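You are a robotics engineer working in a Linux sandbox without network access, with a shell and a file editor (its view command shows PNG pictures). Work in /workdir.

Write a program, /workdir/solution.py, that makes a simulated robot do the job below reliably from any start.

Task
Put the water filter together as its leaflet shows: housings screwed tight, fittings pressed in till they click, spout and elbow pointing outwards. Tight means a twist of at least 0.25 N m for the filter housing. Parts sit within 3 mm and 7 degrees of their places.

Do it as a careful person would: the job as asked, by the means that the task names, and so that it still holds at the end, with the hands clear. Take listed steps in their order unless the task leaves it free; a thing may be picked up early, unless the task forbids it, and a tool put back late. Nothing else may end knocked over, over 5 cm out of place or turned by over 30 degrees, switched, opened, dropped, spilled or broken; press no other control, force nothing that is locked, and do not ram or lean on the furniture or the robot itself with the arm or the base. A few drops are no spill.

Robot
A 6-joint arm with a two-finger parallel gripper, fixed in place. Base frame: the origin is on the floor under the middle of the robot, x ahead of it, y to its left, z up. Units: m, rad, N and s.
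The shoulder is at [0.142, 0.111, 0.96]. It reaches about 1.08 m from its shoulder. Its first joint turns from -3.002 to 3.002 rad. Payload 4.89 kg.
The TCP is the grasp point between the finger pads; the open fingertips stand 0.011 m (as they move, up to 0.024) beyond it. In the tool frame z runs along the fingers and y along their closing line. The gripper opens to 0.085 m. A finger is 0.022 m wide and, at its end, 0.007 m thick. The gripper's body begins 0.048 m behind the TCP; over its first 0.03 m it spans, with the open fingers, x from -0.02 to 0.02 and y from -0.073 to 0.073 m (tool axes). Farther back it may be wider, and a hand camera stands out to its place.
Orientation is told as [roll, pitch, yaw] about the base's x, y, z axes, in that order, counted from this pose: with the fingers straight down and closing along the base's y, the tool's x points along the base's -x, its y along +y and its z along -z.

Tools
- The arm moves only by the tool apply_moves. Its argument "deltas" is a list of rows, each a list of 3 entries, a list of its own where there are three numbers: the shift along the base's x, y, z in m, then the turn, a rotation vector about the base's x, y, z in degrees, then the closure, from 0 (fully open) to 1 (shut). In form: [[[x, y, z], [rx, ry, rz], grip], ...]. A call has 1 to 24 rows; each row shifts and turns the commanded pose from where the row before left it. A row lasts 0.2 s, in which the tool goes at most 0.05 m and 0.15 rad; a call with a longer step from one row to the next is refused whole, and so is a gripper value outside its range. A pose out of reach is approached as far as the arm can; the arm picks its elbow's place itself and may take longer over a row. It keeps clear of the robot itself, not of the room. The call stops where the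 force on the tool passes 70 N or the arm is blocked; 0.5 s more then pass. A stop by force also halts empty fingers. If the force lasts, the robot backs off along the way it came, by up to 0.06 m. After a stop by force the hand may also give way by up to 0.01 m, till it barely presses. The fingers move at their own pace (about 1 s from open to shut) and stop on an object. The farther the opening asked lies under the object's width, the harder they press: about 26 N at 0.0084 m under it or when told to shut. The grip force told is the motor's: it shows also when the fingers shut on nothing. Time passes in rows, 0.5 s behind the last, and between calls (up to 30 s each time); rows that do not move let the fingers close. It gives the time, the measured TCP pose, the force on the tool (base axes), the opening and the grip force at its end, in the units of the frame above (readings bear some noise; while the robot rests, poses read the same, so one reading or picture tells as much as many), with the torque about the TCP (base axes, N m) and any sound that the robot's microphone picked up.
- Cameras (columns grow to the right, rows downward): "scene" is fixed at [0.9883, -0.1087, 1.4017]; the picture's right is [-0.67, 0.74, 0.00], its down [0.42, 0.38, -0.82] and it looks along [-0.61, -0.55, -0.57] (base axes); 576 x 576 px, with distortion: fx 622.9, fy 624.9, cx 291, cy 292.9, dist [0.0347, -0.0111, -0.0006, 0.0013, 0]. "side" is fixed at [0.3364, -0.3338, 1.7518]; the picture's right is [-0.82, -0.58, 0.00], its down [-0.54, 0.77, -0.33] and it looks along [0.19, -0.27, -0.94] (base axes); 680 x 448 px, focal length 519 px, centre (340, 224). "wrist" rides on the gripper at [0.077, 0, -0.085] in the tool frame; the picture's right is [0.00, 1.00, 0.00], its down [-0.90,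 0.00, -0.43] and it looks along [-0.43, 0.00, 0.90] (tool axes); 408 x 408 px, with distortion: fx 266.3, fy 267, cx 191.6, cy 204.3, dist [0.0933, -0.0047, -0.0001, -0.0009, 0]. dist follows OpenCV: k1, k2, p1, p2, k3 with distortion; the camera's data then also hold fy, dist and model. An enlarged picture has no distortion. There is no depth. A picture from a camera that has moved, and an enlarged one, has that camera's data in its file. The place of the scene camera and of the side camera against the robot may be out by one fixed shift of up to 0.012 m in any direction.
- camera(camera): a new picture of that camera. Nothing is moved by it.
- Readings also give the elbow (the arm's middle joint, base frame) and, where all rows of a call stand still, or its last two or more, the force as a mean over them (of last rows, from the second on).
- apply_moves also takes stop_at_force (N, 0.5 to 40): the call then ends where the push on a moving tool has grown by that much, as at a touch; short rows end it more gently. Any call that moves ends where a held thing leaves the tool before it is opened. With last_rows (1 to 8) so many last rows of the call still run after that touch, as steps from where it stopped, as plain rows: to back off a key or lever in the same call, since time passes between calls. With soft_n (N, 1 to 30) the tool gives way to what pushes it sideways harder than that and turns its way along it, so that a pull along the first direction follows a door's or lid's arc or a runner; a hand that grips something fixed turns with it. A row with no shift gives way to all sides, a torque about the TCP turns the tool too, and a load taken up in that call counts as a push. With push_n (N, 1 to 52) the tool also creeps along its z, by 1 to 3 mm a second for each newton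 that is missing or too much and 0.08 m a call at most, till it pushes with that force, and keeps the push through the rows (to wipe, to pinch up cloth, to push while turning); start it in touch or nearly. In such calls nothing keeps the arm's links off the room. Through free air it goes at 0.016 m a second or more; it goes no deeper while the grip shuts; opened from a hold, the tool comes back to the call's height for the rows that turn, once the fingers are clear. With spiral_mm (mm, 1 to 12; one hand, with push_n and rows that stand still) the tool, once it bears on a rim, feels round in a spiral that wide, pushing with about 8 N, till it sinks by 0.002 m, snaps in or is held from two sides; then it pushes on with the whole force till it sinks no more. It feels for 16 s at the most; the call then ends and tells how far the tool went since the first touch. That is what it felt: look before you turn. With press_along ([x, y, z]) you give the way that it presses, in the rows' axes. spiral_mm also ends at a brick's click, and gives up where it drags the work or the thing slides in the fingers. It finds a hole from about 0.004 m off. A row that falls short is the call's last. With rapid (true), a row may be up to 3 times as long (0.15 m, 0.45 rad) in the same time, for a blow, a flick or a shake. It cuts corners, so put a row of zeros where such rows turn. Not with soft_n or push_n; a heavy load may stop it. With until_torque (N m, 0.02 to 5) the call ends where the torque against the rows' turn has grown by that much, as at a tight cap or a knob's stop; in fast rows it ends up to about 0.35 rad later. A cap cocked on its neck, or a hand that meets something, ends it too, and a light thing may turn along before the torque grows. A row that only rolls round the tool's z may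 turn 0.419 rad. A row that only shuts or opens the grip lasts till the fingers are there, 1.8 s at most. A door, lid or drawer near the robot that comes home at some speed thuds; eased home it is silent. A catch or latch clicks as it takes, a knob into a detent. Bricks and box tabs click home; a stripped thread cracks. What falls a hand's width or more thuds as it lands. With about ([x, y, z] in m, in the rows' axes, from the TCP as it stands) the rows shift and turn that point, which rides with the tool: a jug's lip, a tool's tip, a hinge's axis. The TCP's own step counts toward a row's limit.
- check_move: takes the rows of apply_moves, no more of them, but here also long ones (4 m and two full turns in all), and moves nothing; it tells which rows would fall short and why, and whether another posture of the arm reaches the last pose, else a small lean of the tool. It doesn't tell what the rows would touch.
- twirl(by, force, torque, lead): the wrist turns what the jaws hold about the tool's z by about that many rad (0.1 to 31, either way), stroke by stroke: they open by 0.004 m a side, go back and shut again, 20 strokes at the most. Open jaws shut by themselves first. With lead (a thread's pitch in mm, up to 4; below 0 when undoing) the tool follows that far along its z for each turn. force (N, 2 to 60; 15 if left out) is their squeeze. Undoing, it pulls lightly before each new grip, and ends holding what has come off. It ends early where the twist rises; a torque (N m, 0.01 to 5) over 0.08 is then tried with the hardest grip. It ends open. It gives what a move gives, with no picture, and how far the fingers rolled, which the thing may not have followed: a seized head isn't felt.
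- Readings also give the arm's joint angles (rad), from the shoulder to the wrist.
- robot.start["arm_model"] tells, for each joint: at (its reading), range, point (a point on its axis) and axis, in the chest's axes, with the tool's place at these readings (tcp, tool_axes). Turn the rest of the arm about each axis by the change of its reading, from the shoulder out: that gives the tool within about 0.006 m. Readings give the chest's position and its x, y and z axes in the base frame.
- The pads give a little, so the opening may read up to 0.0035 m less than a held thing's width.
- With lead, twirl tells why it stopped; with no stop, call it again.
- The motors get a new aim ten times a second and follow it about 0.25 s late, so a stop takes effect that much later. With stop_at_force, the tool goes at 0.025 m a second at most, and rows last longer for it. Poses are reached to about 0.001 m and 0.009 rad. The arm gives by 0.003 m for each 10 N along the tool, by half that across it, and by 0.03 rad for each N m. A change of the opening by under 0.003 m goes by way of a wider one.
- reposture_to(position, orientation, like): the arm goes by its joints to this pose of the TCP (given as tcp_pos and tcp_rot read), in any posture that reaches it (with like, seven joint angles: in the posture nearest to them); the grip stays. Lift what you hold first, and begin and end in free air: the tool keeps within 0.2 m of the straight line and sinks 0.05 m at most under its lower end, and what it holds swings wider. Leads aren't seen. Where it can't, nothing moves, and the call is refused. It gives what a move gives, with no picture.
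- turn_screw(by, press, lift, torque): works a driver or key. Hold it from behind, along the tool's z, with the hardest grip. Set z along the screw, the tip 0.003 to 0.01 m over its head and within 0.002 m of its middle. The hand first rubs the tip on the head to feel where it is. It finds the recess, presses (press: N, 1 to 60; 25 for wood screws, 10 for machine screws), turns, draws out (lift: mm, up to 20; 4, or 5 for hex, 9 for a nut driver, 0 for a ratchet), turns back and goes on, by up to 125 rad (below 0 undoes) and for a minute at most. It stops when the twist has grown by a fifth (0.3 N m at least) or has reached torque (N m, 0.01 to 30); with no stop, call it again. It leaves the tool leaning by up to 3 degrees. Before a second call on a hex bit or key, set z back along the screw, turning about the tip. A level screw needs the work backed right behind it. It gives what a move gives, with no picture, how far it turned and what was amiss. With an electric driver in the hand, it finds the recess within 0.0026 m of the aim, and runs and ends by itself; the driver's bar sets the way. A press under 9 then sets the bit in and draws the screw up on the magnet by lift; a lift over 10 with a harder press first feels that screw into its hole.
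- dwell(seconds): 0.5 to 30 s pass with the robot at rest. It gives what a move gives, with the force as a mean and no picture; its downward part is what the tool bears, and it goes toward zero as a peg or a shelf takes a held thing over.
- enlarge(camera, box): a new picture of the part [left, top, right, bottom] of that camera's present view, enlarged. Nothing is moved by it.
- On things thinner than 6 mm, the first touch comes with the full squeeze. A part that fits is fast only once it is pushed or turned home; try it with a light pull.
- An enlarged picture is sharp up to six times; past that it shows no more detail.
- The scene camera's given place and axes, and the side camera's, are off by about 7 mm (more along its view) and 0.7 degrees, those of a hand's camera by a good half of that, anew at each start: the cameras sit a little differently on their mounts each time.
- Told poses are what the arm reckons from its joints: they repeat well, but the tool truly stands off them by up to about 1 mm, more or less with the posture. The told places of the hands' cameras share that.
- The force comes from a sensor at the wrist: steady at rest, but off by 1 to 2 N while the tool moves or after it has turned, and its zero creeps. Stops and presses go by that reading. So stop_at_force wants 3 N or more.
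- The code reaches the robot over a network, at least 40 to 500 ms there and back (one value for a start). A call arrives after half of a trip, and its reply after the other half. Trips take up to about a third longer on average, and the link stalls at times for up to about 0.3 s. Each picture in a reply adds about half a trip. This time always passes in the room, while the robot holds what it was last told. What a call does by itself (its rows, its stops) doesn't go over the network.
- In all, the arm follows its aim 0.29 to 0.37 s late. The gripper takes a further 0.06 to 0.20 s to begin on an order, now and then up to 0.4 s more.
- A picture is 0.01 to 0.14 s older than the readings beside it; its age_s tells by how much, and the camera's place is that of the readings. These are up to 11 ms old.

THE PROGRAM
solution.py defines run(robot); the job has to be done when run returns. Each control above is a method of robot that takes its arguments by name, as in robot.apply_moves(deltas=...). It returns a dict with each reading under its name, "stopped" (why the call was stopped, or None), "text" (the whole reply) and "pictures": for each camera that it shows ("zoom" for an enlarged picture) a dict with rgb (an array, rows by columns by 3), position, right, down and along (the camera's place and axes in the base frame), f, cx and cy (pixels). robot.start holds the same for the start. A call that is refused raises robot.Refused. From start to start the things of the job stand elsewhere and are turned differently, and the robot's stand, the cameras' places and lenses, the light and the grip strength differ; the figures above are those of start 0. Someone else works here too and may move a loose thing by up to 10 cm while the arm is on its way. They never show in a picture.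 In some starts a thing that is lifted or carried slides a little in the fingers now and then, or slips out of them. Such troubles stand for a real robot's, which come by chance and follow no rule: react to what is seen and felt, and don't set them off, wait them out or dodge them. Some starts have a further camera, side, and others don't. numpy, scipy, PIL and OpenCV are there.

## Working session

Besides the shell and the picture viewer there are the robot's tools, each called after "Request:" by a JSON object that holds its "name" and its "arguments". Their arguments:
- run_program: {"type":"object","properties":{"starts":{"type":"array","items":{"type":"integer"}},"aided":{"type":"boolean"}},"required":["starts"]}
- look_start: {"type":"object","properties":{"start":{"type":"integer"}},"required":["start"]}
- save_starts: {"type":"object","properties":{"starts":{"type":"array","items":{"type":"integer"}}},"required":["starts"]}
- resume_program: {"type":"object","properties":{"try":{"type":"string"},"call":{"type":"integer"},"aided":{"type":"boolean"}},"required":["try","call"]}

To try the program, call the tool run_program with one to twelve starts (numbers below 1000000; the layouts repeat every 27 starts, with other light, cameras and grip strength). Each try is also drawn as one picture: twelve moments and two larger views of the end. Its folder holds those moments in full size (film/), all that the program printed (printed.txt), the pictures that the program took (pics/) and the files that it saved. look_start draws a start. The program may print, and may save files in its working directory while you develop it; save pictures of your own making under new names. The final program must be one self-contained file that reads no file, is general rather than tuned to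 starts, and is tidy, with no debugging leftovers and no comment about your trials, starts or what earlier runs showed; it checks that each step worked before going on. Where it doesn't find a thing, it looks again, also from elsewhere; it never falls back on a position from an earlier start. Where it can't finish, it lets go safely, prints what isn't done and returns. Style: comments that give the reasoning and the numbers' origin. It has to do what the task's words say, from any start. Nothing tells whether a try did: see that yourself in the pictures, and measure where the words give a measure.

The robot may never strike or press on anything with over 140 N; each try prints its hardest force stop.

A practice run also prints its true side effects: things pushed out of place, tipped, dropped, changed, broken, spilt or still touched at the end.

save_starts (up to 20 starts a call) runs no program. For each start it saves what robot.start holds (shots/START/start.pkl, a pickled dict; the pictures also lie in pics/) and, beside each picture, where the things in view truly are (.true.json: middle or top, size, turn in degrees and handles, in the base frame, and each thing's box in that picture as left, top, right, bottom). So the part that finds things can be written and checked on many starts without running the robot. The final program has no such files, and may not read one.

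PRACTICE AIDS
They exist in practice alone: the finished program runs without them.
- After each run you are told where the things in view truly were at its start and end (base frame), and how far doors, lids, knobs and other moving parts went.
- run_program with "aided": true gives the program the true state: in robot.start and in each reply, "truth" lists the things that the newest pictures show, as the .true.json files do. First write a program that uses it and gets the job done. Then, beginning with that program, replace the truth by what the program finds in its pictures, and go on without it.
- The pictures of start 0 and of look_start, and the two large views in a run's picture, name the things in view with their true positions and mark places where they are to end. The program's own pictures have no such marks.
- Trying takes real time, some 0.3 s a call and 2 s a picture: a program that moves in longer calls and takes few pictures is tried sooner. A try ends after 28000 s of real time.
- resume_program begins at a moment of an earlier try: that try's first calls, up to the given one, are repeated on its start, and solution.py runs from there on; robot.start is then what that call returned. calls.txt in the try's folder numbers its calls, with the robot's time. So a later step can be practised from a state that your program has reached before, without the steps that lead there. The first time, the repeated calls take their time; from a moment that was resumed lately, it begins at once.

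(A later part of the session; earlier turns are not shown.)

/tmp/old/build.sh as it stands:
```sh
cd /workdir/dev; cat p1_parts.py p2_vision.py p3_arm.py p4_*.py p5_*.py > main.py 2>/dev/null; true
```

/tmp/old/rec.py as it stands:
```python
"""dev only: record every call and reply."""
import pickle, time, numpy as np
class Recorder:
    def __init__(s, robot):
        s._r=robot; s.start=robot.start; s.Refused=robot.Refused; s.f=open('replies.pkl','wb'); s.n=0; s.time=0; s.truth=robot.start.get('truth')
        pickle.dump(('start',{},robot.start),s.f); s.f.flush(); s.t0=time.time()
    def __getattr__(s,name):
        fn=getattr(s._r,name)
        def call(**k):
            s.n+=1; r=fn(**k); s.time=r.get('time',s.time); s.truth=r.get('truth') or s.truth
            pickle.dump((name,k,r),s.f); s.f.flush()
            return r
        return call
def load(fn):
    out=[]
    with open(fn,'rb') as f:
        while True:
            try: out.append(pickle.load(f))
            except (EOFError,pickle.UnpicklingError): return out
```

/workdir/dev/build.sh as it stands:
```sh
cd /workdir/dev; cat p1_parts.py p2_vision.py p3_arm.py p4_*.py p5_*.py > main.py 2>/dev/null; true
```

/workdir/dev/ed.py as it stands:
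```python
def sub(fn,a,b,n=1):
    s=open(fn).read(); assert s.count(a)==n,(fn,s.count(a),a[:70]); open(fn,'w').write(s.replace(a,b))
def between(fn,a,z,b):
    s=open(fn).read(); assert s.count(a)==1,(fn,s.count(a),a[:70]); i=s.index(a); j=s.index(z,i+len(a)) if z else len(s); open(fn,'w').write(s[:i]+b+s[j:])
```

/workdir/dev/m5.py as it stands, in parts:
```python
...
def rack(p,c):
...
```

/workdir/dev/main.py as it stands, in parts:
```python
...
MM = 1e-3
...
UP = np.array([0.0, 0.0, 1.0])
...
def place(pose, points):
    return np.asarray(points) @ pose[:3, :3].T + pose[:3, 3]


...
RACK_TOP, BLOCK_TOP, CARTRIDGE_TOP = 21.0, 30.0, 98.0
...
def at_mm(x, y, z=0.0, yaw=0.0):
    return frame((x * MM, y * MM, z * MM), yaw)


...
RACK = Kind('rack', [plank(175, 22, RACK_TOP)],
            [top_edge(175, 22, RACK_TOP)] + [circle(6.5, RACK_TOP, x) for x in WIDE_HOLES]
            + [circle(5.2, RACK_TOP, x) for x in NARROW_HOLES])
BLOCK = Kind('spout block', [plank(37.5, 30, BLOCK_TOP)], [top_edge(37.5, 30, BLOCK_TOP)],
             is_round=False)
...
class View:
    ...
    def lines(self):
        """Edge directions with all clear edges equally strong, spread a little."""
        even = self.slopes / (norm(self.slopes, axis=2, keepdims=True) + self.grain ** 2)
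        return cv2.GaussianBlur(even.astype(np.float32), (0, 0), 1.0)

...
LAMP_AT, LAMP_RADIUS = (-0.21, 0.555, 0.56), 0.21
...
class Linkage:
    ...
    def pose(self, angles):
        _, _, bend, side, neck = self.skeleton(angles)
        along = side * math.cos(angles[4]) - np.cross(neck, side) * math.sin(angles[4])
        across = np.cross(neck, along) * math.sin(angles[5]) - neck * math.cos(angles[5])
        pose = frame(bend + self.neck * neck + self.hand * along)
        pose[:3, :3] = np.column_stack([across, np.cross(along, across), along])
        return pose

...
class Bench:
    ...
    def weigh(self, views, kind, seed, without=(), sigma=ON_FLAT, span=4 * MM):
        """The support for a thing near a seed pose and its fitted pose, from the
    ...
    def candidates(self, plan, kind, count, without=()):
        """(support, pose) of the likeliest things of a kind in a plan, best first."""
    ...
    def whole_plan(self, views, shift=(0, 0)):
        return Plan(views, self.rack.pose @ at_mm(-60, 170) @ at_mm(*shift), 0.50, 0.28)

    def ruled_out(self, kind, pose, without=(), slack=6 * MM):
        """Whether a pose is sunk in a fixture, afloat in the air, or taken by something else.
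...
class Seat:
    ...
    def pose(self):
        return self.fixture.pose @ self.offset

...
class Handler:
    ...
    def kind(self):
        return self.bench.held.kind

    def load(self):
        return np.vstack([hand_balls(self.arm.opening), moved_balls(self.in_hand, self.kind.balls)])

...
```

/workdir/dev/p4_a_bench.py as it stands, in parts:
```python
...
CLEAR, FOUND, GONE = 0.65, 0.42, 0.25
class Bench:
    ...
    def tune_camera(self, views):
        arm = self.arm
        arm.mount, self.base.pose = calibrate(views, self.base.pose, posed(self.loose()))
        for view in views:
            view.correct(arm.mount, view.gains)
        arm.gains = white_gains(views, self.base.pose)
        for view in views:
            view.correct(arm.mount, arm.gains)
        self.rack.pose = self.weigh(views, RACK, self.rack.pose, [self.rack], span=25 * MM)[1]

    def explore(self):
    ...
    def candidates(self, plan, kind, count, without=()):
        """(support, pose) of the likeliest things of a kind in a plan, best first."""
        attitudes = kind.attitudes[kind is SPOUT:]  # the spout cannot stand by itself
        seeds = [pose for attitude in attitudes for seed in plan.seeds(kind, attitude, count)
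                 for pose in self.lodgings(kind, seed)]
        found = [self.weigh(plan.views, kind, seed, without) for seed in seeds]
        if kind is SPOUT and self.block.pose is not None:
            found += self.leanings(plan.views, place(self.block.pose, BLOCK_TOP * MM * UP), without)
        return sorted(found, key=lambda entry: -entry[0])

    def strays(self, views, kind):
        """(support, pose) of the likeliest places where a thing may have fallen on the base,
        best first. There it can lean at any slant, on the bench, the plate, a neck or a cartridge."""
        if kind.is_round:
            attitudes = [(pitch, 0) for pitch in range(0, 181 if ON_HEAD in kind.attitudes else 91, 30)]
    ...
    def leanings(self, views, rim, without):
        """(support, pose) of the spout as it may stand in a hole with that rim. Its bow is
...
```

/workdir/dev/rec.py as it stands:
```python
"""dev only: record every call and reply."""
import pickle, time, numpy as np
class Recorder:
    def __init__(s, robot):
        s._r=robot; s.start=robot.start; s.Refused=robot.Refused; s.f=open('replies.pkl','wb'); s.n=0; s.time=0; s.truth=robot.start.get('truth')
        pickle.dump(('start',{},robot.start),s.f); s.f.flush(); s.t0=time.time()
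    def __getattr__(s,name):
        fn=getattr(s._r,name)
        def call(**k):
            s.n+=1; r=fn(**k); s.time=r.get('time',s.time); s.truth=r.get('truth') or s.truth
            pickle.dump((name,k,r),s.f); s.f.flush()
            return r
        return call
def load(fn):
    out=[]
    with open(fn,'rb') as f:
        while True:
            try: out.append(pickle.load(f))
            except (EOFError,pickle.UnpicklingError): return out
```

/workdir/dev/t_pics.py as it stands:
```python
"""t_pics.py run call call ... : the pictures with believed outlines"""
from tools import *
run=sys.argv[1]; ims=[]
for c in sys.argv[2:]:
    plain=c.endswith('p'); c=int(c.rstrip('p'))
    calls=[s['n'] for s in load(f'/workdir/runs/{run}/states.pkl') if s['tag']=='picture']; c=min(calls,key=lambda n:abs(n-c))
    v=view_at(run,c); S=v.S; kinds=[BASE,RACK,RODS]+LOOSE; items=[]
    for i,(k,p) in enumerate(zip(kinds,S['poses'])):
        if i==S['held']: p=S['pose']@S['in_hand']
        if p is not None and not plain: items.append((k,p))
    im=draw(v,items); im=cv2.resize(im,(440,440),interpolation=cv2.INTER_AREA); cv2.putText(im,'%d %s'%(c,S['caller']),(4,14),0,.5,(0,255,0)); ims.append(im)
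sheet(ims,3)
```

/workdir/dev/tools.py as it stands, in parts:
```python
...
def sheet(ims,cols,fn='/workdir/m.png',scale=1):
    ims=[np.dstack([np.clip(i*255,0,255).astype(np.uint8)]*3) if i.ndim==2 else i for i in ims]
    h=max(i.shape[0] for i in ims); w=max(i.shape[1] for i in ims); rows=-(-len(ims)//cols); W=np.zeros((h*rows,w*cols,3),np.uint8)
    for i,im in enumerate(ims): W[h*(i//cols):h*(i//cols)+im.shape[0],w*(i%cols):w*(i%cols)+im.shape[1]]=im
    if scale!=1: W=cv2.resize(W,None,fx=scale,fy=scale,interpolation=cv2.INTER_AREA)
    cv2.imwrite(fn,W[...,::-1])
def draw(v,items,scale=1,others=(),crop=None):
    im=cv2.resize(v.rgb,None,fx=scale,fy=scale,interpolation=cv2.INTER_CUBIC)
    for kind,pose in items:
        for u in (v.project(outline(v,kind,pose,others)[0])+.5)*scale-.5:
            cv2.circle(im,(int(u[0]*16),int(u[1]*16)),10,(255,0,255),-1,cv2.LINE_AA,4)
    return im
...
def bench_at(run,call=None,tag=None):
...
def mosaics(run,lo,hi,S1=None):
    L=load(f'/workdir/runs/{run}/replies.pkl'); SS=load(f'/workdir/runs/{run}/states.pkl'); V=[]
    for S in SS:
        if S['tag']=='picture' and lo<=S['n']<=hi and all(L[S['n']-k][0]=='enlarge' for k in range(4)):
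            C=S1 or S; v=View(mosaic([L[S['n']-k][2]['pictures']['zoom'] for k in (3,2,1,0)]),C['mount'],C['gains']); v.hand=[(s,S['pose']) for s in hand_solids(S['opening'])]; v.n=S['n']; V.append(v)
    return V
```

```bash
cd /workdir/dev; cat tools.py | sed -n 24,80p; python - <<'E'
from tools import *
for s in load('/workdir/runs/033_start49/states.pkl'):
    if s['n']<70: print(s['n'],s['tag'],s.get('caller'),end='; ')
E
cat t_search.py | head -40
```

```text
class Replay:
    """feeds recorded replies; raises StopIteration at the end"""
    class Refused(Exception): pass
    def __init__(s,run):
        s.log=load(f'/workdir/runs/{run}/replies.pkl'); s.start=s.log[0][2]; s.i=1
    def __getattr__(s,name):
        def call(**k):
            s.last=(name,k)
            if s.i>=len(s.log): raise StopIteration(name,k)
            n,kk,r=s.log[s.i]; s.i+=1
            assert n==name,(s.i,n,name)
            return r
        return call
KINDS={k.name:k for k in list(CARTRIDGES.values())+[SEAL,BUNG,METER,STOPPER,VALVE,ELBOW,SPOUT,BASE]}
KINDS.update({'housing seal':SEAL,'cartridge bung':BUNG,'filter housing':HOUSING})
STARTS=(0,1,2,3,5,6,8,9,10,11,14,15)
def calibrated(n):
    mount,g,base=pickle.load(open('/workdir/dev/cal010.pkl','rb'))[n]
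    V=views_of(f'010_start{n}',mount,g)
    T=load(f'/workdir/runs/010_start{n}/replies.pkl')[0][2]['truth']
    return V,base,T
def zooms(V,c):
    return [v for v in V if v.f>400 and norm(v.project(np.array(c))-v.size/2)<60]
def bench_at(run,call=None,tag=None):
    S=[s for s in load(f'/workdir/runs/{run}/states.pkl') if (call is None or s['n']<=call) and (tag is None or s['tag']==tag)][-1]
    with open(f'/workdir/runs/{run}/replies.pkl','rb') as f: first=pickle.load(f)[2]
    class R: start=first
    b=Bench(Arm(R())); b.surveyed=True; al=[b.base,b.rack,b.rods]+b.things
    for t,p,m in zip(al,S['poses'],S['mounted']): t.pose,t.mounted=p,m
    b.arm.linkage.lamp=place(b.rack.pose,LAMP_AT)
    if S['held'] is not None: b.held=al[S['held']]
    b.arm.mount,b.arm.gains,b.arm.pose=S['mount'],S['gains'],S['pose']; b.arm.reply=dict(first,opening=S['opening']); b.S=S
    return b
def view_at(run,call,cache={}):
    if run not in cache: cache[run]=(load(f'/workdir/runs/{run}/replies.pkl'),load(f'/workdir/runs/{run}/states.pkl'))
    L,SS=cache[run]; S=[s for s in SS if s['n']==call and s['tag']=='picture'][0]
    v=View(L[call][2]['pictures']['zoom'],S['mount'],S['gains']); v.hand=[(s,S['pose']) for s in hand_solids(S['opening'])]; v.S=S; v.truth=L[call][2].get('truth')
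    return v
def mosaics(run,lo,hi,S1=None):
    L=load(f'/workdir/runs/{run}/replies.pkl'); SS=load(f'/workdir/runs/{run}/states.pkl'); V=[]
    for S in SS:
        if S['tag']=='picture' and lo<=S['n']<=hi and all(L[S['n']-k][0]=='enlarge' for k in range(4)):
            C=S1 or S; v=View(mosaic([L[S['n']-k][2]['pictures']['zoom'] for k in (3,2,1,0)]),C['mount'],C['gains']); v.hand=[(s,S['pose']) for s in hand_solids(S['opening'])]; v.n=S['n']; V.append(v)
    return V
5 picture look; 10 picture look; 15 picture look; 20 picture look; 25 picture look; 30 picture look; 35 picture look; 40 picture look; 45 picture look; 50 picture look; 55 picture look; 57 picture look; 59 picture look; 61 picture look; 63 picture look; 68 picture look; import sys; sys.path.insert(0,'/workdir/dev')
from tools import *
import glob
class A: pass
def survey(n):
    run=sorted(f for f in glob.glob(f'/workdir/runs/*_start{n}/views.pkl'))[-1]
    L=load(run.replace('views','replies')); T=L[0][2]['truth']
    Z=[r['pictures']['zoom'] for name,a,r in L if name=='enlarge']; W=[View(mosaic(Z[i:i+4])) for i in range(0,len(Z),4)]
    for v in W:
        v.correct(np.eye(4),(1,1,1)); v.hand=[(s,v.told@inv(CAMERA)) for s in hand_solids(.085)]
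    b=Bench(A()); b.base.pose=find_base(W[0]); b.rack.pose=find_rack(W[:2],b.base.pose)
    b.tune_camera(W)
    return b,W,T
if __name__=='__main__':
  for n in map(int,sys.argv[1:]):
    t0=time.time(); b,W,T=survey(n)
    usual=b.rack.pose@at_mm(*RODS_AT); sc,b.rods.pose=b.weigh(W,RODS,usual,span=.05)
    log={}
    orig=b.candidates
    def cand(plan,kind,count,without=()):
        log[kind]=orig(plan,kind,count,without); return log[kind]
    b.candidates=cand
    b.search(b.whole_plan(W),False); out=[]
    for k in dict.fromkeys(LOOSE):
        th=[t for t in b.things if t.kind is k]; s=''
        for t in th:
            if t.pose is None: s+='LOST,'; continue
            s+='%.0f'%(100*[x for x,p in log[k] if p is t.pose][0])
            tr=[x for x in T if KINDS[x['name']] is k]
            if tr:
                x=min(tr,key=lambda x:norm(t.centre-x['centre'])); d=norm(t.centre-x['centre'])
                if d>.004: s+='!d%.0f'%(d*1e3)
                if abs(tilt(t.pose)/DEG-x['tilt'])>15: s+='!t%.0f/%.0f'%(tilt(t.pose)/DEG,x['tilt'])
            s+=','
        bad=max([x for x,p in log[k] if all(t.pose is None or norm((place(p,k.centre)-t.centre)[:2])>.025 for t in th)],default=0)
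        out.append(k.name.split()[0 if 'cartr' in k.name else -1][:4]+' '+s[:-1]+'|%.0f'%(100*bad))
    print(n,round(time.time()-t0),'s rods %.0f'%(100*sc),np.round(place(inv(usual),b.rods.pose[:3,3])[:2]*1e3),' '.join(out),flush=True)
    pickle.dump([t.pose for t in [b.base,b.rack,b.rods]+b.things],open(f'/workdir/dev/scene{n}.pkl','wb'))
```

```bash
cd /workdir/dev; cat > x.py <<'E'
from tools import *
run='033_start49'; b=bench_at(run,210); V=mosaics(run,1,40,b.S); ims=[]
for v in V[2:]:
    im=draw(v,[(t.kind,t.pose) for t in (b.block,b.rods,b.rack)]); ims.append(cv2.resize(im,(460,460),interpolation=cv2.INTER_AREA))
sheet(ims,3)
b.block.pose=None
for t in b.things[7:]: t.pose=None
for s,p in b.candidates(b.whole_plan(V),BLOCK,4): print('%.2f'%s,(place(inv(b.rack.pose),p[:3,3])*1e3).round(),p[:3,3].round(3),b.ruled_out(BLOCK,p))
E
OMP_NUM_THREADS=1 python x.py
```

```text
0.67 [-111.  326.   -0.] [0.716 0.658 0.74 ] False
0.64 [-468.  193.   -0.] [0.583 1.014 0.74 ] False
0.39 [-313.  158.   -0.] [0.548 0.859 0.74 ] False
```

View /workdir/m.png

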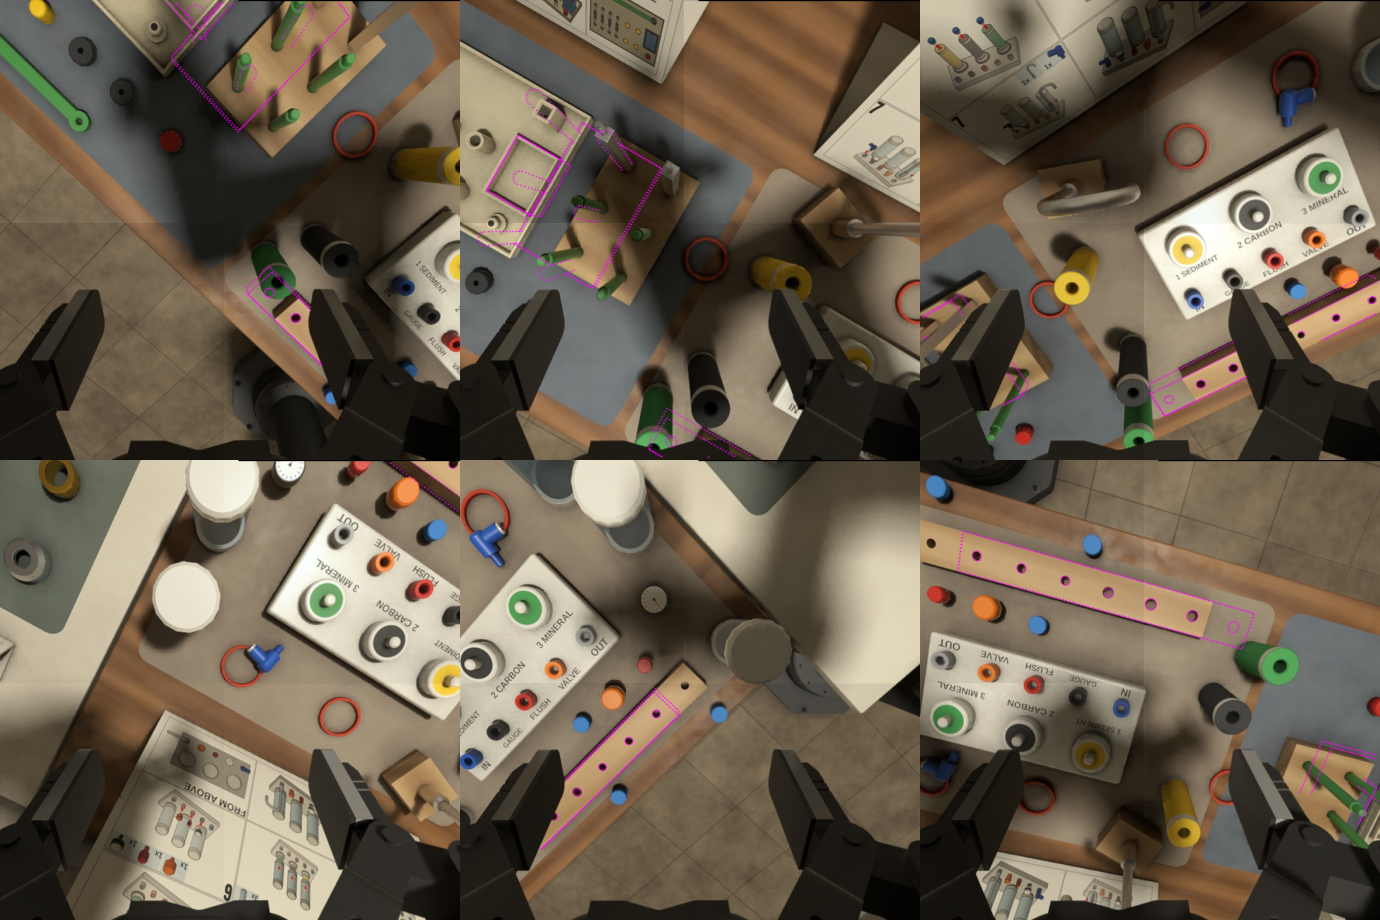

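```bash
cd /workdir/dev; cat p2_vision.py
```

```text
# --------------------------------------------------------------------------
# Vision
# --------------------------------------------------------------------------

# Hue range in degrees and saturation range of each paint under white light.
PAINTS = {'red': (-18, 11, 0.45, 1), 'orange': (11, 36, 0.52, 1), 'yellow': (33, 66, 0.45, 1),
          'green': (85, 170, 0.25, 1), 'sky': (190, 217, 0.42, 1), 'blue': (214, 245, 0.45, 1),
          'wood': (15, 50, 0.15, 0.7), 'glass': (150, 240, 0.04, 0.55)}


def step(value, edge, width):
    """A soft comparison: 0 well under the edge, 1 well over it."""
    return np.clip(0.5 + (value - edge) / width, 0, 1)


def sample(image, pixels):
    """Bilinear values at pixels of shape (n, m, 2); 0 outside the picture."""
    return cv2.remap(image, pixels.astype(np.float32), None, cv2.INTER_LINEAR)


def colour_slopes(rgb):
    """Squared colour gradient as (cos, sin) of its doubled direction, so that an
    edge counts whichever side is brighter. Logarithms make an edge as strong in
    the hand's shadow as in the light."""
    log = np.log(rgb.astype(np.float32) + 15)
    colour = np.dstack([0.8 * log.mean(axis=2), log[..., 0] - log[..., 1], log[..., 2] - log[..., 1]])
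    gx, gy = cv2.Sobel(colour, -1, 1, 0) / 8, cv2.Sobel(colour, -1, 0, 1) / 8
    return np.dstack([(gx * gx - gy * gy).sum(axis=2), 2 * (gx * gy).sum(axis=2)])


def paint_masks(rgb, gains):
    """How well each pixel agrees with each paint, as bytes to save memory."""
    smooth = cv2.GaussianBlur(rgb.astype(np.float32), (0, 0), 0.9)
    hue, saturation, value = cv2.split(cv2.cvtColor((smooth + 3) * gains, cv2.COLOR_RGB2HSV))
    level = value / np.median(value)  # the exposure differs from picture to picture
    masks = {'black': step(-level, -0.75, 0.4) * step(-saturation, -0.45, 0.2),
             'white': step(level, 0.5, 0.3) * step(-saturation, -0.2, 0.12),
             'steel': step(-saturation, -0.35, 0.2)}
    # Glare clips the strongest channel: it pales a paint and turns orange yellowish.
    # Deep shadow pales a paint too.
    glare, shade = step(smooth.max(axis=2), 240, 20), step(-smooth.max(axis=2), -65, 30)
    for name, (first, last, pale, deep) in PAINTS.items():
        pale, last = pale * (1 - 0.45 * glare - 0.25 * shade), last + 12 * (name == 'orange') * glare
        away = np.abs((hue - (first + last) / 2 + 180) % 360 - 180)
        masks[name] = (step(-away, (first - last) / 2, 6) * step(saturation, pale, pale / 3)
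                       * step(-saturation, -deep - 0.05, 0.1))
    return {name: (255 * mask).round().astype(np.uint8) for name, mask in masks.items()}


class View:
    """An undistorted picture with its camera. `mount` corrects the told camera
    pose, `gains` undo the colour cast and `hand` lists solids that block the view."""

    def __init__(self, picture, mount=np.eye(4), gains=(1, 1, 1), hand=()):
        left, _, right = np.linalg.svd(np.column_stack(
            [picture['right'], picture['down'], picture['along']]))
        self.told = frame(picture['position'])
        self.told[:3, :3] = left @ right
        self.rgb, self.f = picture['rgb'], picture['f']
        self.middle = np.array([picture['cx'], picture['cy']])
        if 'dist' in picture:
            lens = np.array([[self.f, 0, picture['cx']], [0, picture['fy'], picture['cy']], [0, 0, 1]])
            plain = lens.copy()
            plain[1, 1] = self.f
            self.rgb = cv2.undistort(self.rgb, lens, np.asarray(picture['dist'], float), None, plain)
        self.size = np.array(self.rgb.shape[1::-1])
        self.hand = list(hand)
        self.correct(mount, gains)

    def correct(self, mount, gains):
        self.pose = self.told @ mount
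        self.eye, self.axes = self.pose[:3, 3], self.pose[:3, :3]
        self.gains, self.masks = np.asarray(gains, np.float32), None

    def project(self, points):
        local = (points - self.eye) @ self.axes
        return self.middle + self.f * local[..., :2] / np.maximum(local[..., 2:], 1e-3)

    def inside(self, pixels, margin=4):
        return np.all((pixels > margin) & (pixels < self.size - 1 - margin), axis=-1)

    def on_level(self, pixels, z):
        """Where the rays of pixels meet the height z."""
        plane = (np.asarray(pixels) - self.middle) / self.f
        rays = np.concatenate([plane, np.ones(plane.shape[:-1] + (1,))], -1) @ self.axes.T
        return self.eye + rays * (z - self.eye[2]) / np.minimum(rays[..., 2:], -1e-3)

    def scale(self, point):
        """Pixels per metre at a point."""
        return self.f / max((point - self.eye) @ self.axes[:, 2], 1e-3)

    def paint(self, name, pixels=None):
        """How well the given pixels, or all, agree with a paint, from 0 to 1."""
        if self.masks is None:
            self.masks = paint_masks(self.rgb, self.gains)
        mask = self.masks[name] if pixels is None else sample(self.masks[name], pixels)
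        return mask * np.float32(1 / 255)

    @cached_property
    def free(self):
        """1 where the hand does not block the picture."""
        mask = np.zeros(self.rgb.shape[:2], np.uint8)
        mask[3:-3, 3:-3] = 1
        for solid, pose in self.hand:
            hull = cv2.convexHull(self.project(place(pose, solid.points)).astype(np.int32))
            cv2.fillConvexPoly(mask, hull, 0)
        return mask

    @cached_property
    def slopes(self):
        return colour_slopes(cv2.GaussianBlur(self.rgb.astype(np.float32), (0, 0), 0.7))

    @cached_property
    def grain(self):
        """The gradient that an edge must exceed to stand out from the noise."""
        return max(0.025, 2.5 * math.sqrt(np.median(norm(self.slopes, axis=2))))

    @cached_property
    def lines(self):
        """Edge directions with all clear edges equally strong, spread a little."""
        even = self.slopes / (norm(self.slopes, axis=2, keepdims=True) + self.grain ** 2)
        return cv2.GaussianBlur(even.astype(np.float32), (0, 0), 1.0)

    def edges(self, pixels, normals, reach):
        """Offset along the normals to the likeliest edge, and its weight in 0..1."""
        offsets = np.arange(-reach - 1, reach + 1.1, 0.5)
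        slopes = sample(self.slopes, pixels[:, None] + offsets[None, :, None] * normals[:, None])
        along = np.sqrt(np.maximum(0, np.einsum('ijk,ik->ij', slopes, doubled(normals))))
        peak = along[:, 2:-2] * (along[:, 2:-2] >= np.maximum(along[:, 1:-3], along[:, 3:-1]))
        best = 2 + np.argmax(peak * np.exp(-(offsets[2:-2] / reach) ** 2), axis=1)
        rows = np.arange(len(pixels))
        before, top, after = along[rows, best - 2], along[rows, best], along[rows, best + 2]
        fine = np.clip(0.5 * (after - before) / np.maximum(2 * top - before - after, 1e-9), -0.5, 0.5)
        strength = peak[rows, best - 2] ** 2
        return offsets[best] + fine, strength / (strength + self.grain ** 2)


def mosaic(tiles):
    """One picture from enlarged tiles that were taken at one pose, the top left first."""
    first, last = tiles[0], tiles[-1]
    middle = np.array([first['cx'], first['cy']])
    size = middle + (last['rgb'].shape[0] - np.array([last['cx'], last['cy']])) * first['f'] / last['f']
    rgb = np.zeros((int(size[1]), int(size[0]), 3), np.uint8)
    for tile in tiles:
        zoom = first['f'] / tile['f']
        warp = np.column_stack([zoom * np.eye(2), middle - zoom * np.array([tile['cx'], tile['cy']])])
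        cv2.warpAffine(tile['rgb'], warp, rgb.shape[1::-1], rgb, borderMode=cv2.BORDER_TRANSPARENT)
    return dict(first, rgb=rgb)


def doubled(normals):
    return np.column_stack([normals[:, 0] ** 2 - normals[:, 1] ** 2,
                            2 * normals[:, 0] * normals[:, 1]])


def posed(things):
    return [(solid, thing.pose) for thing in things if thing.pose is not None
            for solid in thing.kind.solids]


def hidden(eye, points, solids, beyond=0.0):
    """Which points lie behind one of the (solid, pose) pairs, seen from the eye.
    Solids are shrunk by 0.4 mm so that they do not hide their own surface. With
    `beyond`, a solid up to that far behind a point counts as well."""
    length = norm(points - eye, axis=1)
    rays = (points - eye) / length[:, None]
    covered = np.zeros(len(points), bool)
    for solid, pose in solids:
        to_centre = place(pose, solid.centre) - eye
        near = to_centre @ to_centre - (rays @ to_centre) ** 2 < solid.radius ** 2
        near &= ~covered
        if solid.bore or not near.any():
            continue
        normals = solid.planes[:, :3] @ pose[:3, :3].T
        outside = normals @ (eye - pose[:3, 3]) + solid.planes[:, 3] + 0.4 * MM
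        rate = rays[near] @ normals.T
        cross = -outside / np.where(np.abs(rate) < 1e-9, 1e-9, rate)
        enter = np.where(rate < 0, cross, 0).max(axis=1)
        leave = np.where(rate >= 0, cross, np.inf).min(axis=1)
        covered[near] = (enter < leave) & (enter < length[near] + beyond)
    return covered


def outline(view, kind, pose, others=()):
    """The visible points of a thing's outline and marks, with their normals in
    the picture, and the share of them that is neither covered nor out of frame."""
    loops = []
    # The base's plate is left out: its bevel, foot and shadow look all alike.
    for solid in kind.solids[kind is BASE:]:
        points = place(pose, solid.points)
        loops.append(points[cv2.convexHull(view.project(points).astype(np.float32),
                                           returnPoints=False).ravel()])
    rims = len(loops)
    loops += [place(pose, mark) for mark in kind.marks]
    spacing = max(2.0, view.scale(place(pose, kind.centre)) * min(kind.radius, 0.06) / 20)
    found, normals, is_mark = [], [], []
    for index, loop in enumerate(loops):
        loop = np.vstack([loop, loop[:1]])
        sides = np.diff(view.project(loop), axis=0)
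        lengths = np.maximum(norm(sides, axis=1), 1e-9)
        ends = np.cumsum(lengths)
        spots = np.arange(spacing / 2, ends[-1], max(spacing, ends[-1] / 200))
        side = np.searchsorted(ends, spots)
        part = ((ends[side] - spots) / lengths[side])[:, None]
        found.append(loop[side] * part + loop[side + 1] * (1 - part))
        normals.append(sides[side, ::-1] * (1, -1) / lengths[side, None])
        is_mark.append(np.full(len(spots), index >= rims))
    points, normals, is_mark = np.vstack(found), np.vstack(normals), np.concatenate(is_mark)
    # Where two solids of a small part overlap, their paint leaves no edge.
    own = [(solid, pose) for solid in kind.solids]
    keep = ~hidden(view.eye, points, own)
    if kind is not BASE:
        rim = keep & ~is_mark
        keep[rim] = ~hidden(view.eye, points[rim], own, beyond=0.05)
    points, normals = points[keep], normals[keep]
    seen = view.inside(view.project(points))
    seen[seen] = ~hidden(view.eye, points[seen], view.hand + list(others))
    return points[seen], normals[seen], seen.mean() if len(seen) else 0.0


def paint_match(view, kind, pose, others=()):
    """The mean agreement of the thing's visible skin with its paints."""
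    solids = [(solid, pose) for solid in kind.solids] + view.hand + list(others)
    points = place(pose, np.vstack([skin for _, skin in kind.dabs]))
    pixels = view.project(points)
    seen = view.inside(pixels) & ~hidden(view.eye, points, solids)
    paints = np.concatenate([[paint] * len(skin) for paint, skin in kind.dabs])
    shares = [view.paint(paint, pixels[seen & (paints == paint)][None]).mean()
              for paint in sorted(set(paints[seen]))]
    return np.mean(shares) if shares else 0.5


def edge_match(view, kind, pose, others=()):
    """How well a thing's outline lies on a view's edges (0..1), and how much of it shows."""
    points, normals, share = outline(view, kind, pose, others)
    if len(points) < 10:
        return 0.0, 0.0
    offset, weight = view.edges(view.project(points), normals, 2.5)
    slack = 1.0 + 0.3 * MM * view.scale(points.mean(axis=0))
    return np.mean(weight * np.exp(-(offset / slack) ** 2)) / kind.clarity, share


def match(view, kind, pose, others=()):
    """As edge_match, but the paint has to agree as well."""
    edges, share = edge_match(view, kind, pose, others)
    return edges * min(1.0, 0.15 + 1.2 * paint_match(view, kind, pose, others)), share


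def support(views, kind, pose, others=()):
    """The match over several views, each weighted by how much it shows. It is
    lowered where all together show little, since a few edges match by chance."""
    scores, shares = np.array([match(view, kind, pose, others) for view in views]).T
    weights = shares ** 2 + 1e-9
    return scores @ weights / weights.sum() * min(1.0, shares.sum() / 0.7)


def edge_equations(view, kind, pose, others, reach):
    """For each outline point: where it is, how its offset in the picture grows
    with a shift in space, that offset to the nearest edge, and a weight."""
    points, normals, _ = outline(view, kind, pose, others)
    if len(points) < 10:
        return np.zeros((0, 3)), np.zeros((0, 3)), np.zeros(0), np.zeros(0)
    pixels = view.project(points)
    offset, weight = view.edges(pixels, normals, reach)
    depth = (points - view.eye) @ view.axes[:, 2]
    lean = -np.sum(normals * (pixels - view.middle), axis=1) / view.f
    gradient = np.column_stack([normals, lean]) @ view.axes.T * (view.f / depth)[:, None]
    # Neighbouring points err alike: a view counts as 40 points of 0.7 px at most.
    return points, gradient, offset, weight * min(1.0, 40 / len(points)) / 0.7 ** 2


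def solve(rows, offsets, weights, sigma, so_far, reach):
    """Robust least squares with a prior of the given sigma about the start."""
    prior = np.diag(1 / np.square(sigma))
    change = np.zeros(len(sigma))
    for limit in (reach, reach / 2, reach / 3, reach / 3):
        scaled = rows.T * (weights / (1 + ((offsets - rows @ change) / max(limit, 0.7)) ** 2) ** 2)
        change = np.linalg.solve(scaled @ rows + prior, scaled @ offsets - prior @ so_far)
    return change


# Freedom of a fit: standard deviations of shifts along and turns about x, y, z.
FIXED = 1e-6
ON_FLAT = (10 * MM, 10 * MM, FIXED, FIXED, FIXED, 20 * DEG)
ABOUT_FLAT = (10 * MM, 10 * MM, 1 * MM, FIXED, FIXED, 20 * DEG)
PROPPED = (10 * MM, 10 * MM, 3 * MM, 10 * DEG, 10 * DEG, 20 * DEG)
LEANING = (3 * MM, 3 * MM, 0.5 * MM, 2 * DEG, 2 * DEG, 20 * DEG)
SEATED = (0.2 * MM, 0.2 * MM, 5 * MM, 1 * DEG, 1 * DEG, 10 * DEG)
FREE = (10 * MM, 10 * MM, 10 * MM, 20 * DEG, 20 * DEG, 20 * DEG)


def refine(views, kind, pose, sigma, others=(), reaches=(4, 3, 2), axes=np.eye(3), pivot=None):
    """Move a pose until its outline lies on the views' edges. `sigma` holds along
    `axes`, and turns are about the point `pivot` of the thing."""
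    so_far = np.zeros(6)
    for reach in reaches:
        about = place(pose, kind.centre if pivot is None else pivot)
        parts = [edge_equations(view, kind, pose, others, reach) for view in views]
        points, gradient, offsets, weights = (np.concatenate(part) for part in zip(*parts))
        rows = np.hstack([gradient @ axes, np.cross(points - about, gradient) @ axes])
        change = solve(rows, offsets, weights, sigma, so_far, reach)
        so_far += change
        pose = twist(axes @ change[:3], axes @ change[3:], about) @ pose
    return pose


def slide(view, kind, pose, span, others=(), level=True):
    """Try the outline at all shifts up to `span` in the picture. Returns the best
    score and the pose moved there, on its level or else square to the view."""
    points, normals, share = outline(view, kind, pose, others)
    if len(points) < 10 or share < 0.2:
        return 0.0, pose
    every = max(1, len(points) // 90)
    pixels, direction = view.project(points[::every]), doubled(normals[::every])
    centre = place(pose, kind.centre)
    far = int(min(60, span * view.scale(centre))) + 1
    lines = cv2.copyMakeBorder(view.lines, far, far, far, far, cv2.BORDER_CONSTANT)
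    scores = sum(lines[y:y + 2 * far + 1, x:x + 2 * far + 1] @ way.astype(np.float32)
                 for (x, y), way in zip(pixels.round().astype(int), direction)) / len(pixels)
    row, column = np.unravel_index(np.argmax(scores), scores.shape)
    shift = np.array([column - far, row - far])
    if level:
        move = view.on_level(view.project(centre) + shift, centre[2]) - centre
    else:
        move = view.axes[:, :2] @ shift / view.scale(centre)
    return scores[row, column], shifted(pose, move)


def calibrate(views, base, others=()):
    """Fit the hand camera's error on its mount together with the base's pose.
    Views at several turns of the wrist tell the two apart. The priors are the
    task's figures for the hand camera: about 4 mm, more along its view, and
    0.4 degrees."""
    sigma = (4 * MM, 4 * MM, 8 * MM) + (0.5 * DEG,) * 3 + (20 * MM, 20 * MM, 5 * DEG)
    mount, so_far, sightings = np.eye(4), np.zeros(9), []
    # Each view first finds the base by itself, since they may disagree by 1 cm.
    for view in views:
        seen_at = refine([view], BASE, slide(view, BASE, base, 15 * MM, others)[1], FREE, others,
                         (6, 4, 3, 2))
        score, share = match(view, BASE, seen_at, others)
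        if score > 0.4 and share > 0.4:
            sightings.append((view, inv(view.pose) @ seen_at))
    if len(sightings) < 3:
        raise Trouble('saw too little of the base to calibrate the camera')
    for number, reach in enumerate((8, 8, 3, 2, 2)):
        rows, offsets, weights = [], [], []
        for view, from_camera in sightings:
            view.correct(mount, view.gains)
            seen_at = view.pose @ from_camera if number < 2 else base
            points, gradient, offset, weight = edge_equations(view, BASE, seen_at, others, min(reach, 3))
            wanted = place(base @ inv(seen_at), points)
            offsets.append(offset + np.sum(gradient * (points - wanted), axis=1))
            weights.append(weight)
            rows.append(np.hstack([-gradient @ view.axes,
                                   -np.cross(points - view.eye, gradient) @ view.axes,
                                   gradient[:, :2], np.cross(points - base[:3, 3], gradient)[:, 2:]]))
        change = solve(np.vstack(rows), np.concatenate(offsets), np.concatenate(weights),
                       sigma, so_far, reach)
        so_far += change
        mount = mount @ twist(change[:3], change[3:6])
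        base = twist((*change[6:8], 0), (0, 0, change[8]), base[:3, 3]) @ base
    return mount, base


def white_gains(views, base):
    """Colour gains that make the base's plate grey, from its unclipped pixels."""
    spots = place(base, lattice(range(-125, 126, 10), (-12, -4, 56, 62), (PLATE_TOP,)))
    colours = np.vstack([sample(view.rgb, view.project(spots)[None])[0] for view in views]) * 1.0
    colours = colours[(colours.max(axis=1) < 245) & (colours.min(axis=1) > 60)]
    if len(colours) < 20:
        return np.ones(3)
    return 1 / np.median(colours / colours.mean(axis=1, keepdims=True), axis=0)


def blobs(view, mask, z, least, most):
    """Middles, at the height z, of a mask's patches with an area in least..most."""
    _, _, stats, middles = cv2.connectedComponentsWithStats((mask > 0.5).astype(np.uint8))
    spots = view.on_level(middles[1:], z)
    return [spot for spot, area in zip(spots, stats[1:, cv2.CC_STAT_AREA])
            if area > 8 and least < area / view.scale(spot) ** 2 < most]


def find_base(view):
    """The base's pose from its yellow and green discs, or None. The discs cover
    about 9 cm2 each, less when seen aslant, and stand 176 mm apart."""
    level = TABLE + NECK_TOP * MM
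    best, found = 0.3, None
    for yellow, green in itertools.product(blobs(view, view.paint('yellow'), level, 1.5e-4, 16e-4),
                                           blobs(view, view.paint('green'), level, 1.5e-4, 16e-4)):
        if abs(norm(green - yellow) - 176 * MM) < 18 * MM:
            pose = frame((yellow + green) / 2, heading(green - yellow)) @ at_mm(0, -27, -NECK_TOP)
            pose = refine([view], BASE, slide(view, BASE, pose, 8 * MM)[1], ON_FLAT)
            score = match(view, BASE, refine([view], BASE, pose, FREE))[0]
            if score > best:
                best, found = score, pose
    return found


@lru_cache(maxsize=None)
def stencil(kind, attitude):
    """A thing so turned, from above: the height at which most of its edges lie, the
    points and normals of those edges, and (paint, points) pairs."""
    above = View({'rgb': np.zeros((1200, 1200, 3), np.uint8), 'f': 4000, 'cx': 600, 'cy': 600,
                  'position': 1.5 * UP, 'right': (1, 0, 0), 'down': (0, -1, 0), 'along': -UP})
    pose = kind.resting(*attitude)
    points, normals, _ = outline(above, kind, pose)
    height = np.quantile(points[:, 2], 0.6, method='nearest')
    level = np.abs(points[:, 2] - height) < 10 * MM
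    dabs = {}
    for paint, skin in kind.dabs:
        skin = place(pose, skin)
        shows = ~hidden(above.eye, skin, posed([Thing(kind, pose)])) & (skin[:, 2] > height - 10 * MM)
        dabs.setdefault(paint, []).extend(skin[shows])
    return (height, points[level], normals[level] * (1, -1),
            [(paint, np.array(skin)) for paint, skin in dabs.items() if skin])


class Plan:
    """Several views merged into one from straight above, for a first search.
    Only what lies at the height asked for agrees between the views."""

    def __init__(self, views, pose, half_x, half_y, cell=2 * MM):
        self.views, self.pose, self.cell = views, pose, cell
        x, y = np.meshgrid(np.arange(-half_x, half_x, cell), np.arange(-half_y, half_y, cell))
        self.spots = place(pose, np.dstack([x, y, np.zeros_like(x)]))

    def layers(self, height):
        """For each view, where the cells at that height appear and how much each
        counts: not at all behind the fingers, and less when seen aslant."""
        points = self.spots + height * UP
        for view in self.views:
            pixels = view.project(points).astype(np.float32)
            steep = unit(view.eye - points)[..., 2].astype(np.float32)
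            yield view, pixels, sample(view.free, pixels) * steep ** 8

    def merge(self, height, paints):
        """Edge directions (as in View.lines) and paint agreements at a height."""
        lines, agreements, weights = 0.0, 0.0, 1e-3
        for view, pixels, weight in self.layers(height):
            shrink = max(0.5, 0.4 * self.cell * view.scale(self.pose[:3, 3]))
            slopes = colour_slopes(sample(cv2.GaussianBlur(view.rgb, (0, 0), shrink), pixels))
            even = slopes / (norm(slopes, axis=2, keepdims=True) + view.grain ** 2)
            lines = lines + weight[..., None] * even
            agreements = agreements + weight * np.array([view.paint(paint, pixels) for paint in paints])
            weights = weights + weight
        return cv2.GaussianBlur(lines / weights[..., None], (0, 0), 0.6), agreements / weights

    def correlate(self, field, points, values):
        """For each cell, the mean of `values` times the field at `points` about it."""
        cells = np.round(points[:, :2] / self.cell).astype(int)
        reach = np.abs(cells).max()
        kernel = np.zeros((2 * reach + 1,) * 2, np.float32)
        np.add.at(kernel, (cells[:, 1] + reach, cells[:, 0] + reach), values / len(points))
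        return cv2.filter2D(np.ascontiguousarray(field, np.float32), -1, kernel, borderType=cv2.BORDER_CONSTANT)

    def seeds(self, kind, attitude, count):
        """The likeliest poses of a thing with an attitude of (pitch, roll) in degrees."""
        rest, (height, points, normals, dabs) = kind.resting(*attitude), stencil(kind, attitude)
        lines, agreements = self.merge(height, [paint for paint, _ in dabs])
        upright = kind.is_round and abs(rest[2, 2]) > 0.99
        steps = 1 if upright else max(18, int(kind.radius / (0.9 * MM)))  # outer edges within 3 mm
        best, yaws = np.zeros(lines.shape[:2], np.float32), np.zeros(lines.shape[:2])
        for yaw in np.arange(steps) * 2 * math.pi / steps:
            turn = frame(yaw=yaw)
            ways = doubled(normals @ turn[:2, :2].T)
            edges = sum(self.correlate(lines[..., k], place(turn, points), ways[:, k]) for k in (0, 1))
            paint = np.mean([self.correlate(agreement, place(turn, skin), 1.0)
                             for agreement, (_, skin) in zip(agreements, dabs)], axis=0)
            scores = (np.maximum(edges, 0) + 0.1) * (paint + 0.1)
            yaws[scores > best] = yaw
            best = np.maximum(best, scores)
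        found, least = [], max(0.06, 0.25 * best.max())
        while len(found) < count and best.max() > least:
            row, column = np.unravel_index(np.argmax(best), best.shape)
            yaw = heading(self.pose[:3, 0]) + yaws[row, column]
            found.append(frame(self.spots[row, column], yaw) @ rest)
            cv2.circle(best, (int(column), int(row)), int(0.6 * kind.radius / self.cell), 0, -1)
        return found


def find_rack(views, base):
    """The rack's pose, with +y towards the base, or None. It is found by its row
    of dark holes, 52 mm apart, since its wood is much like the bench's."""
    pitch, best, found = 52 * MM, 0.4, None
    for view in views:
        grey = cv2.GaussianBlur(view.rgb.mean(axis=2).astype(np.float32), (0, 0), 0.9)
        size = int(22 * MM * view.scale(base[:3, 3]))
        pits = grey < 0.75 * cv2.morphologyEx(grey, cv2.MORPH_CLOSE, np.ones((size, size)))
        spots = np.reshape(blobs(view, pits, TABLE + RACK_TOP * MM, 0.3e-4, 2.5e-4), (-1, 3))
        rows = {}
        for first, second in itertools.combinations(spots, 2):
            if abs(norm(second - first) - pitch) < 3 * MM:
                x, y, _ = place(inv(frame(first, heading(second - first))), spots).T
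                count = np.round(x / pitch)
                in_row = (np.hypot(x - count * pitch, y) < 4 * MM) & (np.abs(count) < 7)
                if in_row.sum() >= 4:
                    rows[tuple(np.flatnonzero(in_row))] = spots[in_row][np.argsort(x[in_row])]
        for row in sorted(rows.values(), key=len)[-4:]:
            along = frame(row[0] - RACK_TOP * MM * UP, heading(row[-1] - row[0]))
            for missing in range(7 - round(norm(row[-1] - row[0]) / pitch)):
                pose = along @ at_mm(156 - 52 * missing, 0)
                if place(inv(pose), base[:3, 3])[1] < 0:
                    pose = pose @ frame(yaw=math.pi)
                pose = refine([view], RACK, pose, ON_FLAT)
                score = match(view, RACK, pose)[0]
                if score > best:
                    best, found = score, pose
    return found
```

```bash
cd /workdir/dev; cat > x.py <<'E'
from tools import *
import glob,os
runs=sorted(os.path.basename(os.path.dirname(f)) for p in ('033','030','029','028') for f in glob.glob(f'/workdir/runs/{p}_start*/states.pkl'))[int(sys.argv[1])::2]
for run in runs:
    try:
        SS=load(f'/workdir/runs/{run}/states.pkl'); S=[s for s in SS if s['tag']=='picture' and not np.allclose(s['mount'],np.eye(4))][0]
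    except Exception as e: continue
    b=bench_at(run,S['n']); V=mosaics(run,1,S['n']-1,S)
    sc=[];blk=b.block.pose
    for t in b.things: t.pose=None
    b.rods.pose=None
    for x in (-104,-52,0,52,104): sc.append(b.weigh(V,RACK,b.rack.pose@at_mm(x,0),[b.rack],span=.02)[0])
    print(run,len(V),np.round(sc,2),'margin %.2f'%(sc[2]-max(sc[:2]+sc[3:])),'block',None if blk is None else (place(inv(b.rack.pose),blk[:3,3])[:2]*1e3).round(),flush=True)
E
export OMP_NUM_THREADS=1; (python x.py 0 > d1.txt 2>&1 &); python x.py 1 > d2.txt 2>&1; sleep 10; cat d1.txt d2.txt | sort
```

```text
028_start28 8 [0.48 0.62 0.78 0.61 0.56] margin 0.16 block [-260.  309.]
028_start32 8 [0.47 0.66 0.83 0.66 0.58] margin 0.17 block [-193.  334.]
028_start33 8 [0.52 0.62 0.8  0.61 0.53] margin 0.18 block [-209.  314.]
028_start36 8 [0.55 0.64 0.73 0.58 0.45] margin 0.09 block [-193.  336.]
028_start39 8 [0.46 0.6  0.75 0.58 0.47] margin 0.16 block [-254.  267.]
028_start40 8 [0.45 0.59 0.75 0.57 0.46] margin 0.16 block [-263.  318.]
028_start41 8 [0.37 0.47 0.77 0.54 0.46] margin 0.23 block [-210.  335.]
028_start42 8 [0.49 0.63 0.83 0.66 0.59] margin 0.17 block [-222.  353.]
029_start41 8 [0.37 0.47 0.77 0.53 0.46] margin 0.23 block [-210.  335.]
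029_start42 8 [0.48 0.62 0.83 0.66 0.6 ] margin 0.17 block [-222.  353.]
029_start43 8 [0.47 0.59 0.76 0.6  0.45] margin 0.17 block [-242.  337.]
029_start54 8 [0.48 0.55 0.73 0.58 0.49] margin 0.15 block [-218.  332.]
029_start55 8 [0.48 0.61 0.76 0.61 0.52] margin 0.15 block [-261.  309.]
029_start56 8 [0.43 0.5  0.72 0.58 0.46] margin 0.15 block [-238.  331.]
029_start57 8 [0.46 0.56 0.73 0.59 0.51] margin 0.14 block [-207.  335.]
029_start58 8 [0.47 0.59 0.73 0.55 0.47] margin 0.14 block [-227.  302.]
030_start59 8 [0.5  0.65 0.81 0.64 0.55] margin 0.15 block [-193.  334.]
030_start60 8 [0.48 0.57 0.81 0.62 0.57] margin 0.19 block [-209.  314.]
030_start61 8 [0.48 0.55 0.79 0.59 0.47] margin 0.19 block [-212.  256.]
030_start62 8 [0.46 0.58 0.74 0.57 0.49] margin 0.16 block [-170.  262.]
030_start63 8 [0.4  0.58 0.68 0.83 0.64] margin -0.15 block [-140.  336.]
030_start64 8 [0.41 0.52 0.72 0.57 0.48] margin 0.15 block [-268.  308.]
030_start65 8 [0.35 0.44 0.67 0.51 0.43] margin 0.16 block [-221.  300.]
030_start66 8 [0.46 0.59 0.7  0.56 0.48] margin 0.11 block [-254.  267.]
033_start23 8 [0.4  0.54 0.71 0.55 0.46] margin 0.16 block [-260.  307.]
033_start44 8 [0.51 0.6  0.77 0.6  0.52] margin 0.17 block [-243.  343.]
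033_start45 8 [0.45 0.54 0.76 0.56 0.47] margin 0.20 block [-172.  347.]
033_start46 8 [0.55 0.65 0.8  0.63 0.52] margin 0.15 block [-199.  336.]
033_start47 8 [0.45 0.52 0.75 0.57 0.47] margin 0.18 block [-157.  356.]
033_start48 8 [0.52 0.54 0.81 0.63 0.52] margin 0.18 block [-232.  358.]
033_start49 8 [0.33 0.49 0.62 0.78 0.61] margin -0.16 block [-468.  192.]
033_start50 8 [0.38 0.52 0.74 0.51 0.37] margin 0.22 block [-261.  307.]
```

```bash
cd /workdir/dev; python - <<'E'
from ed import *
sub('p4_a_bench.py',"""        self.rack.pose = self.weigh(views, RACK, self.rack.pose, [self.rack], span=25 * MM)[1]
""","""        # In a view that shows only part of it, the rack fits as well when shifted by a hole.
        fits = [self.weigh(views, RACK, self.rack.pose @ at_mm(x, 0), [self.rack], span=25 * MM)
                for x in range(-104, 105, 52)]
        self.rack.pose = max(fits, key=lambda entry: entry[0])[1]
        arm.linkage.lamp = place(self.rack.pose, LAMP_AT)
""")
sub('p4_a_bench.py',"""            found += self.leanings(plan.views, place(self.block.pose, BLOCK_TOP * MM * UP), without)
        return sorted(found, key=lambda entry: -entry[0])
""","""            found += self.leanings(plan.views, place(self.block.pose, BLOCK_TOP * MM * UP), without)
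        if kind is BLOCK and sum(score > FOUND for score, _ in found) > 1:
            # Any brownish oblong looks like the block, but only the block has the spout in it.
            return sorted(found, key=lambda entry: -entry[0] - max(
                score for score, _ in self.leanings(plan.views, place(entry[1], BLOCK_TOP * MM * UP), without)))
        return sorted(found, key=lambda entry: -entry[0])
""")
E
sh build.sh; cat > x.py <<'E'
from tools import *
import glob,os
# every slip-out: where the tool was in the rack's frame, and where the part ended
for f in sorted(glob.glob('/workdir/runs/0[23]*_start*/log.txt')):
    run=f.split('/')[-2]; lines=open(f).read().split('\n')
    for i,l in enumerate(lines):
        if 'left the tool' in l and 'TROUBLE' in l:
            n=int(l.split()[0])
            try: b=bench_at(run,n); L=load(f'/workdir/runs/{run}/replies.pkl')
            except Exception as e: print(run,'?'); continue
            if b.held is None: continue
            R=inv(b.rack.pose); c=place(R,place(b.S['pose']@b.S['in_hand'],b.held.kind.centre))*1e3
            rows=np.array([r[0] for r in L[n][1]['deltas']]); k=int(l.split('row ')[1].split(':')[0]); v=R[:3,:3]@rows[max(0,k-3):k-1].mean(axis=0)*5
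            nxt=[x for x in lines[i:] if 'study '+b.held.kind.name+' True' in x]
            e=None
            if nxt:
                b2=bench_at(run,int(nxt[0].split()[0])+8); t=b2.things[b.things.index(b.held)]
                if t.pose is not None: e=(place(R,t.centre)[:2]*1e3).round()
            print(run,b.held.kind.name[:12],'row',k,'/',len(rows),'at',c.round(),'v',v.round(2),'->',e,flush=True)
E
OMP_NUM_THREADS=1 python x.py; grep -n "" ../runs/033_start48/log.txt | tail -22 | cut -c1-150; OMP_NUM_THREADS=1 python t_pics.py 033_start48 495 500 505p 507 523 525
```

```text
181: 474 1081   inspect ok best 0.84 
182: 474 1081 MOUNT valve True real 845
183: 479 1096 study spout True best 0.89 moved[0.1 -0.3 -0.5]
184: 479 1096 take spout cost 2.7 3,200,60,0 lean 37,36 play 0.015 -> ('spout block', '[0.0 0.0 15.8]')
185: 488 1118   hover [1.0 -0.4] open 12.7/12.0 settle [2.0 0.3 0.3] [0.5 -0.7 -2.0] score 0.64 
186: 490 1124 TROUBLE in bring stopped in row 14: the held thing left the tool; the commanded pose is now the measured one
187: 507 1155 study spout False best 0.34 [604.9 -893.9 748.6]
188: 511 1166 study spout True best 0.77 moved[-16.0 -63.9 -16.4]
189: 511 1166 search; lost: []
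190: 521 1186   base best 0.75 [0.0 0.0] 0.0 err[-0.2 -0.4 -0.0] tilt 0/0
191: 525 1194 study spout True best 0.71 moved[0.6 -0.2 -0.0]
192: 525 1194 TROUBLE in advance found no way to take it
193: 535 1223   base best 0.75 [0.0 0.0] 0.0 err[-0.2 -0.4 -0.0] tilt 0/0
194: 539 1232 study spout True best 0.69 moved[0.2 0.0 0.0]
195: 539 1232 TROUBLE in advance found no way to take it
196: 549 1260   base best 0.75 [0.0 0.0] 0.0 err[-0.2 -0.4 -0.0] tilt 0/0
197: 553 1270 study spout True best 0.70 moved[-0.1 -0.1 0.0]
198: 553 1270 TROUBLE in advance found no way to take it
199: 563 1299   base best 0.75 [0.0 0.0] 0.0 err[-0.2 -0.4 -0.0] tilt 0/0
200: 567 1308 study spout True best 0.70 moved[-1.0 -0.5 0.0]
201: 567 1308 TROUBLE in advance found no way to take it
202: 567 1308 MOUNT spout False real 1024Traceback (most recent call last):
  File "/workdir/dev/x.py", line 13, in <module>
    rows=np.array([r[0] for r in L[n][1]['deltas']]); k=int(l.split('row ')[1].split(':')[0]); v=R[:3,:3]@rows[max(0,k-3):k-1].mean(axis=0)*5
                                 ~^^^
IndexError: list index out of range
```

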